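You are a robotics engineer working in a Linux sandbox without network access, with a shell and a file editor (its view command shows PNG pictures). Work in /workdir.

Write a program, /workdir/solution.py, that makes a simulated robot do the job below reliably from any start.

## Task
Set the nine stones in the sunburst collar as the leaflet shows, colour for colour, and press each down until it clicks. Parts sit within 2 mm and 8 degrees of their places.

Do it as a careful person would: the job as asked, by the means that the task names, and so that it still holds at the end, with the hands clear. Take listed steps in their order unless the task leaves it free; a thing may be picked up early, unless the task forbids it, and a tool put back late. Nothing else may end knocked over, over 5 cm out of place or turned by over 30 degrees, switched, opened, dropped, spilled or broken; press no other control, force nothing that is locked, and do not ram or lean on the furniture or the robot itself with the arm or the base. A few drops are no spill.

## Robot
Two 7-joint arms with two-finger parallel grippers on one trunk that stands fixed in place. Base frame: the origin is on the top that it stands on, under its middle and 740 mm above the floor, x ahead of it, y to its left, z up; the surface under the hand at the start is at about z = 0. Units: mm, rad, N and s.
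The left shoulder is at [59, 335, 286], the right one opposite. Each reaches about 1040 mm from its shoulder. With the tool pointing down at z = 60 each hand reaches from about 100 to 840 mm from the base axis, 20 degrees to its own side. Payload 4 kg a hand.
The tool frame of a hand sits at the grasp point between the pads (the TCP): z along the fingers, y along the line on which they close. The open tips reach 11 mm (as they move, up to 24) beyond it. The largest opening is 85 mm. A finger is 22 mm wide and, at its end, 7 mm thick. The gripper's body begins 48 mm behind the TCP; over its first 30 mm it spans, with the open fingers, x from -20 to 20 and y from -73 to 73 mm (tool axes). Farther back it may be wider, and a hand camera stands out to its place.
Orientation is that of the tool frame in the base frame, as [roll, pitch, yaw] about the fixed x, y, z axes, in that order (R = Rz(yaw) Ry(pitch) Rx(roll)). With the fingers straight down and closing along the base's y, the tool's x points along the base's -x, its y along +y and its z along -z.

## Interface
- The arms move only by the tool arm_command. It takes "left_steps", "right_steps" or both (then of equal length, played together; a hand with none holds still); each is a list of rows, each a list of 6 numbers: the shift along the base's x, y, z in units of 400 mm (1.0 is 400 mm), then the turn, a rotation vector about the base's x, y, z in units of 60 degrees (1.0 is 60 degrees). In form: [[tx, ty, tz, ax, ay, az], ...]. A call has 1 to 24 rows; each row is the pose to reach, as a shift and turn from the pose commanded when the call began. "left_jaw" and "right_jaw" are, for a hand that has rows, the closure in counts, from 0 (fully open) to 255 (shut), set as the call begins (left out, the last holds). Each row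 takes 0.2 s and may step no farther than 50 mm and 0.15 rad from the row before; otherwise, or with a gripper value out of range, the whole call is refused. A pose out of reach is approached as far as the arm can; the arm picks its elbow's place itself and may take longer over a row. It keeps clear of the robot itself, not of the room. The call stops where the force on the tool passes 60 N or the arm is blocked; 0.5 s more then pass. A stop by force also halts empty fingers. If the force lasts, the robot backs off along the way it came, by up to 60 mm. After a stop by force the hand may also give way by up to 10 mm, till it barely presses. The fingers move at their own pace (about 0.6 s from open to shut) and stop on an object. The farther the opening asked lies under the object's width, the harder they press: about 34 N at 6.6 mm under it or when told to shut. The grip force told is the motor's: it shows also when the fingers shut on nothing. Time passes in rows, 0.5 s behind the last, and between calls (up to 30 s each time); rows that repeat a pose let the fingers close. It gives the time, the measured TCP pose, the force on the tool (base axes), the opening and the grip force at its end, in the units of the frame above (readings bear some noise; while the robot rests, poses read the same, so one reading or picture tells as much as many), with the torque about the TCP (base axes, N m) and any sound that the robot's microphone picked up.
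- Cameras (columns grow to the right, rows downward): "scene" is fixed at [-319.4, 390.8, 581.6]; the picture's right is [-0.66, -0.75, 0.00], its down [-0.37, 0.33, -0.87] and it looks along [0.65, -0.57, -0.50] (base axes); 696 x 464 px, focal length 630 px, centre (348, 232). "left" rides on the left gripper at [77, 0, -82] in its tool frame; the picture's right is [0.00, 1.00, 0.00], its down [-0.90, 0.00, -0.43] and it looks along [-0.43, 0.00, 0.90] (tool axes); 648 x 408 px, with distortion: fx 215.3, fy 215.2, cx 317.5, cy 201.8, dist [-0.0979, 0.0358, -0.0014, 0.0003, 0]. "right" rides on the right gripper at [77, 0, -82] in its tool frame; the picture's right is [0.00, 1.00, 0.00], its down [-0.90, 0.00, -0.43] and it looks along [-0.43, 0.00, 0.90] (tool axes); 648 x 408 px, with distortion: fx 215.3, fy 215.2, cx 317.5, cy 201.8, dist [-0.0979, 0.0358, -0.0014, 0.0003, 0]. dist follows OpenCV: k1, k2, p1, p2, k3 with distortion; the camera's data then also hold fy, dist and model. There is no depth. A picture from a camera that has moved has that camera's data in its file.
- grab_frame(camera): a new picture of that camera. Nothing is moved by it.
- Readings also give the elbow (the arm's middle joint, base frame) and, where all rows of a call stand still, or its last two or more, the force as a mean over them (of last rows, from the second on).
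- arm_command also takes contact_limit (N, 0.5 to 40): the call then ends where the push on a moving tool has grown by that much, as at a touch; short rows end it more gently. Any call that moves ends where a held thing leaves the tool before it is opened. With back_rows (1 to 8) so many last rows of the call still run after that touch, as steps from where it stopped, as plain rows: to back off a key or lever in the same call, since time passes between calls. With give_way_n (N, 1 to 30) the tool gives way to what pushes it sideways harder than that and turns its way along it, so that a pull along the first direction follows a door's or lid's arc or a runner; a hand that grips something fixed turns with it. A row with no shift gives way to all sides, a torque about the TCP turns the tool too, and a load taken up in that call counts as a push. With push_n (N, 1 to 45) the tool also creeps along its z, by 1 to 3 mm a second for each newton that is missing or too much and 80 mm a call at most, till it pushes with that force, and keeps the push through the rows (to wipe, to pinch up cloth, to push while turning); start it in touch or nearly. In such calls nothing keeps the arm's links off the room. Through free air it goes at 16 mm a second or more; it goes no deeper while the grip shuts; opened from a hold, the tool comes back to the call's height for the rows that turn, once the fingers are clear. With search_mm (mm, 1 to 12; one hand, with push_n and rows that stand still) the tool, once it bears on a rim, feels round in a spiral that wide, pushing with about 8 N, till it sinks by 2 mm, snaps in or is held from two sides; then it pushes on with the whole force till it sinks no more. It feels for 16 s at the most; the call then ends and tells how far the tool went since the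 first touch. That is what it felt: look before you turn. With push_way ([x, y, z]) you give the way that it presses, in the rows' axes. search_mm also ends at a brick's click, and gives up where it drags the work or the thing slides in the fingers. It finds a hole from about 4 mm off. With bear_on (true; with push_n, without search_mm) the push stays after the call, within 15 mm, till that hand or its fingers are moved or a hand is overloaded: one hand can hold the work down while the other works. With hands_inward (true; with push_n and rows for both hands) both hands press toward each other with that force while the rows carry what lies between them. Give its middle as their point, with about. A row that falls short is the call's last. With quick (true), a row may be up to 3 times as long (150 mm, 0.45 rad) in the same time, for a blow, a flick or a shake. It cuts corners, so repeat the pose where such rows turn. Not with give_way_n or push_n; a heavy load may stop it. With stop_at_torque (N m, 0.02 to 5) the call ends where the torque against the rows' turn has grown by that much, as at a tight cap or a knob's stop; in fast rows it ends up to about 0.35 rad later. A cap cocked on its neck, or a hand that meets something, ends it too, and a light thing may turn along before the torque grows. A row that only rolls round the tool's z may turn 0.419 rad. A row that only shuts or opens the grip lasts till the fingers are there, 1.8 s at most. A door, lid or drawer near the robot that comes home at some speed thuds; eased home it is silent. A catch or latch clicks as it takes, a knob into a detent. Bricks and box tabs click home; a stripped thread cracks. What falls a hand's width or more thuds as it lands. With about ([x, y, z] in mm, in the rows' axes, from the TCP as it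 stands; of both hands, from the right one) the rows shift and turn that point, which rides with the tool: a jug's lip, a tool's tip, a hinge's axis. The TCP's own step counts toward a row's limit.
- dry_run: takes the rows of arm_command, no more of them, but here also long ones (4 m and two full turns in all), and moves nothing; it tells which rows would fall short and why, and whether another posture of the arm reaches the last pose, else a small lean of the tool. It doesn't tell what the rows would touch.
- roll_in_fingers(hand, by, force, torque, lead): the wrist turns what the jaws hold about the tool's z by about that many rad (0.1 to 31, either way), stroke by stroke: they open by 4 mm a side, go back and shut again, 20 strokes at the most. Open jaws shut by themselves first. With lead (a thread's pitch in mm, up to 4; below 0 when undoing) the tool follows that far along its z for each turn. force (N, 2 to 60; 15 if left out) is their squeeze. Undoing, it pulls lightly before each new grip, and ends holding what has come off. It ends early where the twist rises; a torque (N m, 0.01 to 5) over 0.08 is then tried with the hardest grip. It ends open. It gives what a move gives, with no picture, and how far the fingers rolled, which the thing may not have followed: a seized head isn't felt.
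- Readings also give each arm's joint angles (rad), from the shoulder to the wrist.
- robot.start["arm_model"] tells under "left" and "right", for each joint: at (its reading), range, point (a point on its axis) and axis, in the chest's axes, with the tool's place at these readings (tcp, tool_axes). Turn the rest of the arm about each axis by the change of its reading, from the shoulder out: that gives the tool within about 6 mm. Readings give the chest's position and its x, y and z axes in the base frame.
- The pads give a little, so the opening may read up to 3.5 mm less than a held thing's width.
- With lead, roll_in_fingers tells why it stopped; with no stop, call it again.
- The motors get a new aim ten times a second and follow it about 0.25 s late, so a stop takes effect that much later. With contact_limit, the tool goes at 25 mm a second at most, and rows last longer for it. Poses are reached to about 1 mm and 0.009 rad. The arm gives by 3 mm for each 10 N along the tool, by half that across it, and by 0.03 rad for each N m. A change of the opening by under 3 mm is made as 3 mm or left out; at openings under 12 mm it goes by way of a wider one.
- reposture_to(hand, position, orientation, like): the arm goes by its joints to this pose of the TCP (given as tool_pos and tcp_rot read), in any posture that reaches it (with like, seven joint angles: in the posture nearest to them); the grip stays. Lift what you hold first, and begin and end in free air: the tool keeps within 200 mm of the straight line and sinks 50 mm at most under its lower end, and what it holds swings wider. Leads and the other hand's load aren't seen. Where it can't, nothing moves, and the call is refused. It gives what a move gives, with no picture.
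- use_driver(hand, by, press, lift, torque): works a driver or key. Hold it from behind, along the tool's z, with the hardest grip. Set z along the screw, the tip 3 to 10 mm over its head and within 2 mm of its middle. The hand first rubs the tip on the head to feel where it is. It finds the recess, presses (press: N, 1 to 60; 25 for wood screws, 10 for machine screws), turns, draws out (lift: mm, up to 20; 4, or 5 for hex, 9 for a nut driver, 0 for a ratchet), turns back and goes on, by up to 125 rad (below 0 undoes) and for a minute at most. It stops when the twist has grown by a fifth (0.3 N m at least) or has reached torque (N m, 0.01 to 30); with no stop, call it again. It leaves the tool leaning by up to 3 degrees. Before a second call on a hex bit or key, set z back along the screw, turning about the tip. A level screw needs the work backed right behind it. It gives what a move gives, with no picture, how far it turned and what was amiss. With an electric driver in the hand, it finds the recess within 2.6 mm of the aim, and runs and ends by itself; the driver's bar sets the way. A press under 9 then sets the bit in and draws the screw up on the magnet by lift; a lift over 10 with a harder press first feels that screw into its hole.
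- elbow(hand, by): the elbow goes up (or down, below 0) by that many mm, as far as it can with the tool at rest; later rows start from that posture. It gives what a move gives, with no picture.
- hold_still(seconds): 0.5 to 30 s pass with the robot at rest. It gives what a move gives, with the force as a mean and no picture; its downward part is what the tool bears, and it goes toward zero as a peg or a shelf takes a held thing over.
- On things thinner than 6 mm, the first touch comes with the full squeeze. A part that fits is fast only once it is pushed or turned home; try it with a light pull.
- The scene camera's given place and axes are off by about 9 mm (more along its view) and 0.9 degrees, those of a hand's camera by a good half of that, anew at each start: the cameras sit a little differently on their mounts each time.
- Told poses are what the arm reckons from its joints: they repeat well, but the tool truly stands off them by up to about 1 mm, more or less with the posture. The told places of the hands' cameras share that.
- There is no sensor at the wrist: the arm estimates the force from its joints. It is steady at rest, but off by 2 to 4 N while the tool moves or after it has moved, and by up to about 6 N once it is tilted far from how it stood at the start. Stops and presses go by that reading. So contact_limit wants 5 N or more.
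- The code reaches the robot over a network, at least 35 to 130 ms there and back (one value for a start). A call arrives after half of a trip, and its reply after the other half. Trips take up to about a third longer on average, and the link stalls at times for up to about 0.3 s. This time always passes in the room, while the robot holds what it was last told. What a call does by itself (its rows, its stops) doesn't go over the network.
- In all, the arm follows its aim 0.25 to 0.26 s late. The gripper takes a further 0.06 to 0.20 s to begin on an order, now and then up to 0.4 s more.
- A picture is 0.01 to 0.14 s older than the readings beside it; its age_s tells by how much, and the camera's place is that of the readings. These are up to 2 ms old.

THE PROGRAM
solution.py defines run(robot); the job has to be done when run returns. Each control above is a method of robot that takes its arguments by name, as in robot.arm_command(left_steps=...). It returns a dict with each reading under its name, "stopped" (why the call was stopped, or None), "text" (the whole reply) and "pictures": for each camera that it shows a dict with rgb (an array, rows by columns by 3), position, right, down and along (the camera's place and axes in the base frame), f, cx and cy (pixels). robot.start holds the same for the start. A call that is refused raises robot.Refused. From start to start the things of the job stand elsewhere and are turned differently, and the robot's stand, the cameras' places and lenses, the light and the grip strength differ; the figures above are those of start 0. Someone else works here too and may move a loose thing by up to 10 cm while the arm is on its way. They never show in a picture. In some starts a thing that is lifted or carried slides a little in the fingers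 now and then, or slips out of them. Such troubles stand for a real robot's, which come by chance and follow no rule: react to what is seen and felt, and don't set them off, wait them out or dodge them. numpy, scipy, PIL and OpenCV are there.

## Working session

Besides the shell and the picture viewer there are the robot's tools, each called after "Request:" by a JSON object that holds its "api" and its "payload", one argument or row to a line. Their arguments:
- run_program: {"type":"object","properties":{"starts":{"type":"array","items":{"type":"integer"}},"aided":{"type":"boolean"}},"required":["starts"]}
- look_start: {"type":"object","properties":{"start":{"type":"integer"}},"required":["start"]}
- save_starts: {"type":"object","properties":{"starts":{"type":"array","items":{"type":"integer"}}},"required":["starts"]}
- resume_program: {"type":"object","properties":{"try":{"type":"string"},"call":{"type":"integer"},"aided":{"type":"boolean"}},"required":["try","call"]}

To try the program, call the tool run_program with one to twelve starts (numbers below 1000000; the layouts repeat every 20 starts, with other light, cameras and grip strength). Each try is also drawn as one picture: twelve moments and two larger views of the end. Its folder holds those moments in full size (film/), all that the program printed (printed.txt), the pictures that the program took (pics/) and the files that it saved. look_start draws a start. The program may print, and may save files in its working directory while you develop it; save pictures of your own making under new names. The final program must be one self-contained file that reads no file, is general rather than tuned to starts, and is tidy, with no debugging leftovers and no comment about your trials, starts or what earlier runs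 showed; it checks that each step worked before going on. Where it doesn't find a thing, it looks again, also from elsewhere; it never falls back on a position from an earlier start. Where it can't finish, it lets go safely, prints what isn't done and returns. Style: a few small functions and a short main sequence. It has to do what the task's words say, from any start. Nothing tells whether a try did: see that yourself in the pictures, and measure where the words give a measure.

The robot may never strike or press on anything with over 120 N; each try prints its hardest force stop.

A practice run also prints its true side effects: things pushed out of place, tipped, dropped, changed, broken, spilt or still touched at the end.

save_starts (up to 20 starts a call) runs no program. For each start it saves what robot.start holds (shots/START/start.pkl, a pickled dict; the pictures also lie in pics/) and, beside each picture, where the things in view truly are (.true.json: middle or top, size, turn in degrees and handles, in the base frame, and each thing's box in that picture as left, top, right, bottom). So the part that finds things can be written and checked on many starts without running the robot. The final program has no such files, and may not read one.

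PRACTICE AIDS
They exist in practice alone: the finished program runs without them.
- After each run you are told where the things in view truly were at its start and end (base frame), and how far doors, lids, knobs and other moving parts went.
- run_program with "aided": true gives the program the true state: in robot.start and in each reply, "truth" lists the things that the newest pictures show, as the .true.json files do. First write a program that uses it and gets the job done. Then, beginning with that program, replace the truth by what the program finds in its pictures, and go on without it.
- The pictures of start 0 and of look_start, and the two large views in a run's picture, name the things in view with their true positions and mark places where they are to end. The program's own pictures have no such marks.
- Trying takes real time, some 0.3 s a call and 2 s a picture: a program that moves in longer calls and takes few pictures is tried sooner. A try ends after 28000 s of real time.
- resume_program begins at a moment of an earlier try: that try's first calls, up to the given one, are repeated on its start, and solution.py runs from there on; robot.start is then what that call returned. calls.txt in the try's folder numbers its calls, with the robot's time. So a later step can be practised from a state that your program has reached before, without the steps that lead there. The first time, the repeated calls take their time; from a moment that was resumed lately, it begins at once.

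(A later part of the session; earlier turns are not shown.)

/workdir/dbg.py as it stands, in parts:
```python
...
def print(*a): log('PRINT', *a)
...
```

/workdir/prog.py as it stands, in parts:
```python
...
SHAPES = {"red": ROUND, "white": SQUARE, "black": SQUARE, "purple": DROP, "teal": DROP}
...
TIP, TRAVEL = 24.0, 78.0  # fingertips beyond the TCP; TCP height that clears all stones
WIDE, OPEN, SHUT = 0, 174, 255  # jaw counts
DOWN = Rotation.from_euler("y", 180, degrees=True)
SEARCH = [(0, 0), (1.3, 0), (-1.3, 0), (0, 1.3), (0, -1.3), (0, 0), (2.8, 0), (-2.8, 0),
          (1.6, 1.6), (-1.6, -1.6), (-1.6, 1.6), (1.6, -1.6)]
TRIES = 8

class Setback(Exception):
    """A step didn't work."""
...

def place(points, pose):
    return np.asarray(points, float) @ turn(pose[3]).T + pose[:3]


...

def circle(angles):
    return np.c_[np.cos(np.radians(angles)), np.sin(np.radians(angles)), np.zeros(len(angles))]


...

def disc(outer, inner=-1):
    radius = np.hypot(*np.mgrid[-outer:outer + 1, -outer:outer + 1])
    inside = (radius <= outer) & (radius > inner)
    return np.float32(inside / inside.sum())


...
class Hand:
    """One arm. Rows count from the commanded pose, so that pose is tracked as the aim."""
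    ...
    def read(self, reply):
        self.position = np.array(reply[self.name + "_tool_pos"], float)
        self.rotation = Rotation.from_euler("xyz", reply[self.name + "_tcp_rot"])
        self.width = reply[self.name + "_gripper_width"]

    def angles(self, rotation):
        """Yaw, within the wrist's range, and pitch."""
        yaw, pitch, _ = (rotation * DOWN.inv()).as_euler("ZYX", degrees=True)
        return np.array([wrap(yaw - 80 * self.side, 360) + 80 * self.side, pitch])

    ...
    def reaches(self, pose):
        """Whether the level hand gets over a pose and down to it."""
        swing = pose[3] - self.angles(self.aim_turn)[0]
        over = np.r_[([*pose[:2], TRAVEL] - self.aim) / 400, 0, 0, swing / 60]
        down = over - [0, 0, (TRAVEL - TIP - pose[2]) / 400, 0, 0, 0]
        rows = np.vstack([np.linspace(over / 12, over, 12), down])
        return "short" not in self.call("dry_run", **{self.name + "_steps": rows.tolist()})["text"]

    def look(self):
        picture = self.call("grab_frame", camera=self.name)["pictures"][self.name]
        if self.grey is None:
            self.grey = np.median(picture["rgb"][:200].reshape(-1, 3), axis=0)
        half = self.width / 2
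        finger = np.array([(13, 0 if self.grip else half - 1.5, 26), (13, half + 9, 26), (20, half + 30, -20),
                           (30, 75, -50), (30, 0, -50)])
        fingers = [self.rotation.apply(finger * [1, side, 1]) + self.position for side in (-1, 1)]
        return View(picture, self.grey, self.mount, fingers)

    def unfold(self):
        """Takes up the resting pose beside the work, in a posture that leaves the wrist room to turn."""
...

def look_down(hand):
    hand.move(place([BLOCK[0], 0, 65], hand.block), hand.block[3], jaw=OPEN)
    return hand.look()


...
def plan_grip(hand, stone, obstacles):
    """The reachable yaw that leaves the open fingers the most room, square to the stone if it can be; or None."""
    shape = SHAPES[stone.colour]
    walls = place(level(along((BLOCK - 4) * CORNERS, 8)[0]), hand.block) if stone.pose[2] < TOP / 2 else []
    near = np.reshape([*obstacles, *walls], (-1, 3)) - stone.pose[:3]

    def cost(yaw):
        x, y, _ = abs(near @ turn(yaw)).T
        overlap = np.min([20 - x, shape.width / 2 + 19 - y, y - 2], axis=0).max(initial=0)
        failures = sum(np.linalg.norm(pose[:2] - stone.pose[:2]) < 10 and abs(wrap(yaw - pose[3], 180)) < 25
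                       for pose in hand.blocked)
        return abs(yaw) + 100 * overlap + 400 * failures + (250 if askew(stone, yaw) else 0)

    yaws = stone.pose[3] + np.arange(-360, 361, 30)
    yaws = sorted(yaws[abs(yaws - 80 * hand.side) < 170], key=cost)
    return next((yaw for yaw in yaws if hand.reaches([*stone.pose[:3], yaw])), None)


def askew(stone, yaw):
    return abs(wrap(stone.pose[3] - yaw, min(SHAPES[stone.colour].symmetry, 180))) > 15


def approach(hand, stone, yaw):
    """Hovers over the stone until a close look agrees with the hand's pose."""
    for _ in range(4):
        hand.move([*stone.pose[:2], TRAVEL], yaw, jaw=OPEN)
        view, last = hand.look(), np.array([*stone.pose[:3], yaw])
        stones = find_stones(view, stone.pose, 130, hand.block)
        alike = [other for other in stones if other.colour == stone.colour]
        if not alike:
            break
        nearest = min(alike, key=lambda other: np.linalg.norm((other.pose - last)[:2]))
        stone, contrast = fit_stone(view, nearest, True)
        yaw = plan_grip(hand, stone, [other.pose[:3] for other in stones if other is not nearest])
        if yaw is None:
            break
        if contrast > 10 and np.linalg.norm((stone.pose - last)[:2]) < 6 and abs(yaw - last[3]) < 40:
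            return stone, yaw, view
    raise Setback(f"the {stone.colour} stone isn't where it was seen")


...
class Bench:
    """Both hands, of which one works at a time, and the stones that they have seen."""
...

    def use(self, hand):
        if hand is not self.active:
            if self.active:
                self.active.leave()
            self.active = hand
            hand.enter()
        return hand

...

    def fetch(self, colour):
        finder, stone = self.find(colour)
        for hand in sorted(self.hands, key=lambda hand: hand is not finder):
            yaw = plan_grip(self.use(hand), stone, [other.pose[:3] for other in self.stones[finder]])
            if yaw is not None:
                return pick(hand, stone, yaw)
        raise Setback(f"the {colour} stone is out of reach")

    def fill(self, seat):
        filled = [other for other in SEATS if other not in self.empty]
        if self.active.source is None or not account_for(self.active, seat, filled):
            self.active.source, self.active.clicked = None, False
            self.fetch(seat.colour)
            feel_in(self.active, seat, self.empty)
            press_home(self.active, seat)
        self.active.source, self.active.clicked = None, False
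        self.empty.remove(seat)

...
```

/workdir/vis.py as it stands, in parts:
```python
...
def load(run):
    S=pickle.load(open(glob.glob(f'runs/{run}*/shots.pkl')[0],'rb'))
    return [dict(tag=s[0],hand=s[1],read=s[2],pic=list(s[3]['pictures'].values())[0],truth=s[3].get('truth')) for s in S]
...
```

View /workdir/v/ends.png

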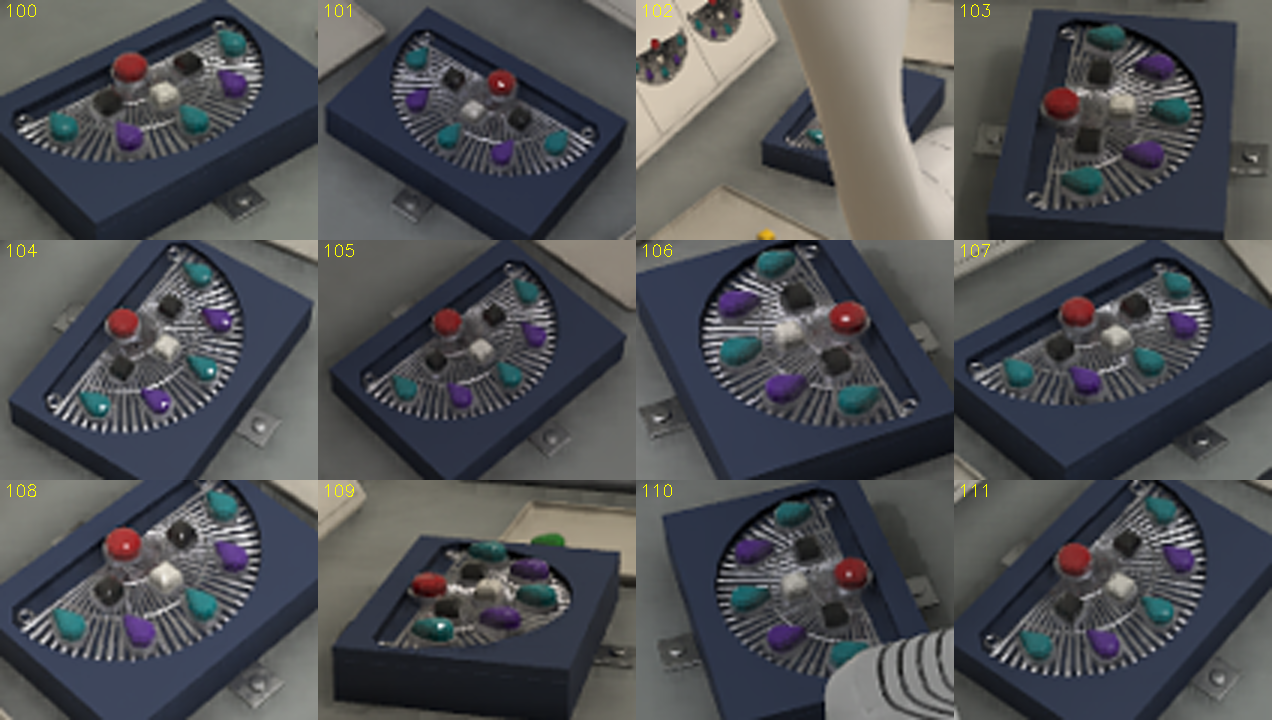

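View /workdir/v/a.png

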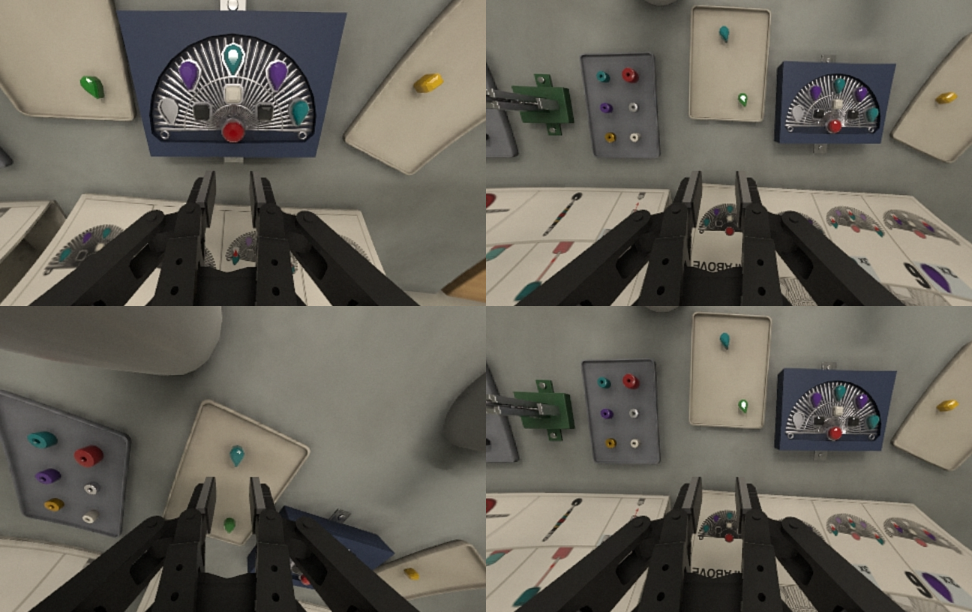

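```bash
cd /workdir && awk '$1>=300' runs/020_start109/calls.txt | tr '\n' ';' | cut -c1-1700; echo; cat runs/020_start109/pics/370_left.json | cut -c1-400; grep -h " dry " runs/01[678]*/log.txt | cut -c1-150 | awk '{ $1=""; print }' | sort | uniq -c | sort -rn | head; grep -c " dry " runs/01[678]*/log.txt | grep -v ":0"
```

```text
300 428.6 s arm_command;301 429.4 s arm_command;302 432.0 s arm_command;303 432.8 s arm_command;304 433.6 s arm_command;305 436.3 s arm_command;306 437.1 s arm_command;307 438.0 s arm_command;308 440.6 s arm_command;309 441.4 s arm_command;310 442.2 s arm_command;311 443.7 s arm_command;312 446.9 s arm_command;313 449.4 s arm_command;314 450.4 s arm_command;315 451.4 s arm_command;316 454.5 s arm_command;317 457.7 s arm_command;318 457.8 s grab_frame;319 458.9 s arm_command;320 459.6 s arm_command;321 463.0 s arm_command;322 463.8 s arm_command;323 465.5 s arm_command;324 465.5 s grab_frame;325 465.9 s dry_run;326 467.7 s arm_command;327 467.8 s grab_frame;328 468.1 s dry_run;329 468.2 s dry_run;330 468.2 s dry_run;331 468.3 s dry_run;332 468.4 s dry_run;333 468.4 s dry_run;334 468.5 s dry_run;335 468.7 s dry_run;336 468.8 s dry_run;337 468.8 s dry_run;338 468.9 s dry_run;339 469.7 s arm_command;340 471.5 s arm_command;341 471.6 s grab_frame;342 472.0 s dry_run;343 473.9 s arm_command;344 474.0 s grab_frame;345 474.4 s dry_run;346 475.6 s arm_command;347 477.8 s arm_command;348 481.5 s arm_command;349 482.3 s arm_command;350 483.3 s arm_command;351 484.4 s arm_command;352 486.2 s arm_command;353 486.2 s grab_frame;354 487.0 s arm_command;355 487.8 s arm_command;356 490.7 s arm_command;357 494.8 s arm_command;358 496.3 s arm_command;359 497.1 s arm_command;360 499.1 s arm_command;

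{"position": [88.4, -258.7, 163.7], "right": [-0.3759, 0.9267, 0.0009], "down": [0.8403, 0.3405, 0.4217], "along": [0.3905, 0.1594, -0.9067], "f": 215.3, "cx": 317.5, "cy": 201.8, "fy": 215.2, "dist": [-0.0979, 0.0358, -0.0014, 0.0003, 0], "model": "radial", "age_s": 0.043}
      3  dry left hand would fall short: row 8, 9, 10, 11, 12, 13 (row 8: joint 4 at its end (1 is at the shoulder); short by 5.0 mm and 0.035 rad; no clea
      2  dry right hand would fall short: row 9, 10, 11, 12, 13 (row 9: the arm would meet the robot's body; short by 5.0 mm and 0.035 rad; no clear postur
      2  dry left hand would fall short: row 8, 9, 10, 11, 12, 13 (row 8: joint 4 at its end (1 is at the shoulder); short by 4.0 mm and 0.017 rad; no clea
      2  dry left hand would fall short: row 12, 13 (row 12: the arm would meet the robot's body; short by 11.0 mm and 0.0 rad; no clear posture reaches the
      2  dry left hand would fall short: row 11, 12, 13 (row 11: the arm would meet the robot's body; short by 0.0 mm and 0.087 rad; no clear posture reache
      1  dry right hand would fall short: row 9, 10, 11, 12, 13 (row 9: the arm would meet the robot's body; short by 7.0 mm and 0.017 rad; no clear postur
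      1  dry right hand would fall short: row 9, 10, 11, 12, 13 (row 9: the arm would meet the robot's body; short by 37.0 mm and 0.14 rad; no clear postur
      1  dry right hand would fall short: row 9, 10, 11, 12, 13 (row 9: the arm would meet the robot's body; short by 30.0 mm and 0.035 rad; no clear postu
      1  dry right hand would fall short: row 9, 10, 11, 12, 13 (row 9: the arm would meet the other arm; short by 9.0 mm and 0.017 rad; no clear posture r
      1  dry right hand would fall short: row 9, 10, 11, 12, 13 (row 9: the arm would meet the other arm; short by 26.0 mm and 0.0 rad; no clear posture re
runs/016_start44/log.txt:2
runs/016_start49/log.txt:2
runs/016_start52/log.txt:2
runs/017_start60/log.txt:1
runs/017_start64/log.txt:2
runs/017_start69/log.txt:2
runs/018_start72/log.txt:2
runs/018_start77/log.txt:23
runs/018_start80/log.txt:2
```

```bash
cd /workdir && python - <<'E'
import cv2
cv2.imwrite('v/b.png',cv2.imread('runs/020_start102/film.png')[600:,640:])
E
```

```text
(no output)
```

View /workdir/v/b.png

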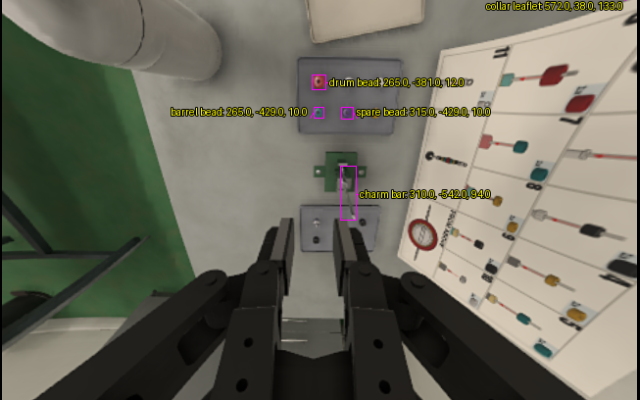

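```bash
cd /workdir && cp solution.py final_a.py && (cat prog.py; cat <<'E'

def run(robot):
    h = Hand(robot, "left")
    print(robot.start["left_tool_pos"], robot.start["left_joint angles"], robot.start["left_elbow"], robot.start["right_elbow"], robot.start["right_joint angles"])
    for dx, yaw in ((0, 22), (0, 52), (0, -8), (0, 202), (3, 22)):
        pose = [h.aim[0] + dx, h.aim[1], 4, yaw]
        swing = pose[3] - h.angles(h.aim_turn)[0]
        over = np.r_[([*pose[:2], TRAVEL] - h.aim) / 400, 0, 0, swing / 60]
        down = over - [0, 0, (TRAVEL - TIP - pose[2]) / 400, 0, 0, 0]
        rows = np.vstack([np.linspace(over / 12, over, 12), down])
        print(yaw, robot.dry_run(left_steps=rows.tolist())["text"][:330])
E
) > solution.py
```

```text
(no output)
```

Request:
{"api": "resume_program", "payload": {
  "try": "020_start109",
  "call": 326
}}

```text
start 109: the program ran to its end; ended at 468 s after 5 calls; force stops 0; side effects: none; picture: runs/021_start109/film.png
truly, at the start (base frame, mm): round stone middle [295.0, 123.0, 10.0], turned -142.0 degrees; square stone middle [249.0, -249.0, 10.0], turned -120.0 degrees; square stone middle [204.0, 165.0, 10.0], turned -85.0 degrees; square stone middle [149.0, -244.0, 10.0], turned -84.0 degrees; drop stone middle [153.0, -195.0, 10.0], turned -109.0 degrees; drop stone middle [271.0, 189.0, 10.0], turned -119.0 degrees; drop stone middle [202.0, -195.0, 10.0], turned -64.0 degrees; drop stone middle [200.0, -245.0, 10.0], turned -69.0 degrees; drop stone middle [226.0, 211.0, 10.0], turned -94.0 degrees; collar leaflet middle [511.0, -75.0, 133.0], turned -94.0 degrees; stone tray middle [260.0, 167.0, 5.0], turned -115.0 degrees; spare stone middle [249.0, 144.0, 10.0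], turned -130.0 degrees; sunburst collar middle [261.0, -55.0, 27.0], turned -90.0 degrees; spare stone middle [254.0, -198.0, 10.0], turned -73.0 degrees; stone tray middle [200.0, -221.0, 5.0], turned -93.0 degrees; spare bead middle [315.0, -381.0, 11.0], turned -90.0 degrees
truly, at the end (base frame, mm): round stone middle [295.0, -54.0, 33.0], turned -150.0 degrees; square stone middle [276.0, -83.0, 33.0], turned -90.0 degrees; square stone middle [261.0, -54.0, 33.0], turned -91.0 degrees; square stone middle [276.0, -26.0, 33.0], turned -1.0 degrees; drop stone middle [234.0, -54.0, 33.0], turned -91.0 degrees; drop stone middle [246.0, -91.0, 33.0], turned -91.0 degrees; drop stone middle [154.0, -229.0, 10.0], turned -72.0 degrees; drop stone middle [246.0, -18.0, 33.0], turned -91.0 degrees; drop stone middle [276.0, 6.0, 33.0], turned -89.0 degrees; stone tray middle [200.0, -222.0, 5.0], turned -93.0 degrees; spare stone middle [255.0, -199.0, 10.0], turned -73.0 degrees; drum bead middle [215.0, -381.0, 12.0], turned -90.0 degrees; ribbed bead middle [265.0, -381.0, 8.0], turned -90.0 degrees; sunburst collar middle [261.0, -54.0, 27.0], turned -90.0 degrees; barrel bead middle [215.0, -429.0, 10.0], turned -90.0 degrees; bead tray middle [265.0, -405.0, 5.0], turned -90.0 degrees
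[159.6, -229.9, 81.4] [1.084, 0.918, -0.597, 1.333, 0.532, 1.047, 0.993] [221.2, 39.2, 544.0] [19.9, -292.2, 703.1] [-0.866, -0.129, -0.194, 1.932, -0.021, 1.339, 2.25]
22 every row is in reach
52 left hand would fall short: row 2, 3, 4, 5, 6, 7, 8, 9, 10, 11, 12, 13 (row 2: the arm would meet the robot's body; short by 0.0 mm and 0.07 rad; no clear posture reaches the last pose from here; it does with the tool turned by [-0.262, -0.035, 0.0] rad about the base axes)
-8 left hand would fall short: row 4, 5, 6, 7, 8, 9, 10, 11, 12 (row 4: the arm would meet the other arm; short by 0.0 mm and 0.07 rad; another posture of the arm reaches the last pose)
202 left hand would fall short: row 1, 2, 3, 4, 5, 6, 7, 8, 9, 10, 11, 12, 13 (row 1: the arm would meet the robot's body; short by 0.0 mm and 0.244 rad; another posture of the arm reaches the last pose)
22 every row is in reach
```

```bash
cd /workdir && python - <<'E'
s=open('prog.py').read()
s=s.replace('''            return stone, yaw, view
    raise Setback(f"the {stone.colour} stone isn't where it was seen")''','''            return stone, yaw, view
    hand.blocked.append(last)
    raise Setback(f"the hand doesn't get lined up with the {stone.colour} stone")''')
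open('prog.py','w').write(s)
E
ls shots | tr '\n' ' '; python - <<'E'
import json,glob,numpy as np
P=[]
for d in sorted(glob.glob('/workdir/shots/*')):
    T={}
    for f in glob.glob(d+'/pics/*.true.json'):
        j=json.load(open(f)); j=j if isinstance(j,list) else j.get('things',j)
        for t in j:
            if t['name']=='stone tray': T[round(t['centre'][1])//3]=t
    for t in T.values():
        a=np.radians(t['yaw']); R=np.array([[np.cos(a),-np.sin(a)],[np.sin(a),np.cos(a)]])
        h=np.array(t['size'][:2])/2-16
        for c in ((1,1),(1,-1),(-1,1),(-1,-1)): P.append(t['centre'][:2]+R@(h*c))
print(t['size'],len(P))
P=np.array(P).round(); N=P[P[:,0]<165]; print(sorted(map(tuple,N.astype(int).tolist()),key=lambda p:p[1])); print(P[:,0].max(),abs(P[:,1]).max())
E
```

```text
0 1 10 11 12 13 14 15 16 17 18 19 2 3 4 5 6 7 8 9 [125.0, 175.0, 9.0] 140
[(126, -264), (82, -183), (131, -171), (111, -165), (158, -159), (77, -90), (131, -74), (112, 69), (111, 162), (148, 165), (148, 194), (152, 218), (164, 285)]
436.0 339.0
```

```bash
cd /workdir && (cat prog.py; cat <<'E'

def run(robot):
    b = Bench(robot)
    for h in b.hands: h.unfold()
    for h in b.hands:
        b.use(h)
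        for x, y in ((77, 90), (82, 183), (110, 130), (112, 69), (111, 165), (126, 264), (150, 220), (164, 285), (70, 150), (436, 339)):
            out = []
            for sg in (-1, 1):
                out.append(''.join('#' if h.reaches([x, sg * y * h.side, 4, yaw * h.side]) else '.' for yaw in range(-80, 250, 30)))
            print(h.name, x, y, 'far side', out[0], 'own side', out[1])
E
) > solution.py
```

```text
(no output)
```

Request:
{"api": "run_program", "payload": {
  "starts": [13],
  "aided": true
}}

```text
start 13: the program ran to its end; ended at 54 s after 448 calls; force stops 0; side effects: none; picture: runs/022_start13/film.png
truly, at the start (base frame, mm): round stone middle [311.0, 266.0, 10.0], turned -106.0 degrees; square stone middle [203.0, -155.0, 10.0], turned -114.0 degrees; square stone middle [213.0, 246.0, 10.0], turned -49.0 degrees; square stone middle [103.0, -161.0, 10.0], turned -78.0 degrees; drop stone middle [101.0, -111.0, 10.0], turned -103.0 degrees; drop stone middle [253.0, 305.0, 10.0], turned -82.0 degrees; drop stone middle [151.0, -106.0, 10.0], turned -58.0 degrees; drop stone middle [154.0, -157.0, 10.0], turned -63.0 degrees; drop stone middle [204.0, 296.0, 10.0], turned -58.0 degrees; collar leaflet middle [493.0, 118.0, 133.0], turned -89.0 degrees; sunburst collar middle [261.0, 45.0, 27.0], turned -90.0 degrees; spare stone middle [203.0, -104.0, 10.0], turned -67.0 degrees; stone tray middle [151.0, -133.0, 5.0], turned -87.0 degrees; spare stone middle [262.0, 256.0, 10.0], turned -94.0 degrees; spare bead middle [315.0, -281.0, 11.0], turned -90.0 degrees; stone tray middle [257.0, 280.0, 5.0], turned -79.0 degrees
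truly, at the end (base frame, mm): round stone middle [311.0, 266.0, 10.0], turned -106.0 degrees; square stone middle [203.0, -155.0, 10.0], turned -114.0 degrees; square stone middle [213.0, 246.0, 10.0], turned -49.0 degrees; square stone middle [103.0, -161.0, 10.0], turned -78.0 degrees; drop stone middle [101.0, -111.0, 10.0], turned -103.0 degrees; drop stone middle [253.0, 305.0, 10.0], turned -82.0 degrees; drop stone middle [151.0, -106.0, 10.0], turned -58.0 degrees; drop stone middle [154.0, -157.0, 10.0], turned -63.0 degrees; drop stone middle [204.0, 296.0, 10.0], turned -58.0 degrees; sunburst collar middle [261.0, 45.0, 27.0], turned -90.0 degrees; collar leaflet middle [493.0, 118.0, 133.0], turned -89.0 degrees; spare stone middle [203.0, -104.0, 10.0], turned -67.0 degrees; stone tray middle [151.0, -133.0, 5.0], turned -87.0 degrees; stone tray middle [257.0, 280.0, 5.0], turned -79.0 degrees; spare stone middle [262.0, 256.0, 10.0], turned -94.0 degrees; polishing cloth middle [158.0, 703.0, 16.0], its own corners [[74.0, 737.0, 1.0], [54.0, 655.0, 2.0], [224.0, 705.0, 1.0], [195.0, 828.0, 1.0]], 32% lying open
left 77 90 far side ########### own side ###########
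left 82 183 far side ########### own side ...........
left 110 130 far side ########### own side ...........
left 112 69 far side ########### own side ###########
left 111 165 far side ########### own side ...........
left 126 264 far side ........... own side ...........
left 150 220 far side ####..##### own side ...........
left 164 285 far side ........### own side ...........
left 70 150 far side ########### own side ...........
left 436 339 far side ........... own side .##########
right 77 90 far side ########### own side ###########
right 82 183 far side ########### own side ...........
right 110 130 far side ########### own side ...........
right 112 69 far side ########### own side ###########
right 111 165 far side ########### own side ...........
right 126 264 far side ........... own side ...........
right 150 220 far side ####..##### own side ...........
right 164 285 far side ........### own side ...........
right 70 150 far side ########### own side ...........
right 436 339 far side ........... own side .##########
```

```bash
cd /workdir && python - <<'E'
s=open('prog.py').read()
def rep(a,b):
    global s
    assert s.count(a)==1,a
    s=s.replace(a,b)
rep('''    shape = SHAPES[stone.colour]
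    hand.blocked.append(np.array([*stone.pose[:3], yaw]))
    hand.places.append(hand.blocked[-1])
''','''    shape, grasp = SHAPES[stone.colour], np.array([*stone.pose[:3], yaw])
    hand.places.append(grasp)
    hand.blocked.append(grasp)  # until it has worked
''')
rep('''    def fill(self, seat):
''','''    def fill(self, seat):
        """Sets one stone. If the last try already lifted one, that stone is accounted for first."""
''')
rep('''    def use(self, hand):
''','''    def use(self, hand):
        """Brings a hand over the work, once the other is out of its way."""
''')
rep('''    def fetch(self, colour):
''','''    def fetch(self, colour):
        """Picks up a stone of this colour with a hand that reaches it."""
''')
rep('''def askew(stone, yaw):
''','''def askew(stone, yaw):
    """Whether jaws at this yaw would miss the stone's two opposite sides."""
''')
rep('''def circle(angles):
''','''def circle(angles):
    """Level unit vectors."""
''')
rep('''def disc(outer, inner=-1):
''','''def disc(outer, inner=-1):
    """A kernel that averages over a disc or a ring."""
''')
rep('''def look_down(hand):
''','''def look_down(hand):
    """A picture of the whole block, always from the same pose."""
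''')
rep('''    def look(self):
''','''    def look(self):
        """A new view from the hand's camera."""
''')
rep('''def place(points, pose):
''','''def place(points, pose):
    """Points given in a pose's own frame, in the base frame."""
''')
rep('''TRIES = 8''','''TRIES = 8  # of each step''')
rep('''SEARCH = [(0, 0)''','''# Offsets at which a stone is tried on its seat.
SEARCH = [(0, 0)''')
rep('''degrees=True)
# Offsets''','''degrees=True)

# Offsets''')
open('prog.py','w').write(s)
import ast,builtins
t=ast.parse(s)
defs=[n.name for n in ast.walk(t) if isinstance(n,(ast.FunctionDef,ast.ClassDef))]+[x.id for n in t.body if isinstance(n,ast.Assign) for x in ast.walk(n.targets[0]) if isinstance(x,ast.Name)]
used={n.id for n in ast.walk(t) if isinstance(n,ast.Name) and isinstance(n.ctx,ast.Load)}|{n.attr for n in ast.walk(t) if isinstance(n,ast.Attribute)}
print('unused',[d for d in defs if d not in used])
E
awk 'length>120{print FILENAME": "FNR}' prog.py; grep -nE "open\(|truth|pickle" prog.py; cp prog.py solution.py; cp prog.py final_b.py; md5sum solution.py
```

```text
unused ['run', '__init__', '__init__', '__init__']
e9da87ee4356e95c026e545ccb6e41bc  solution.py
```

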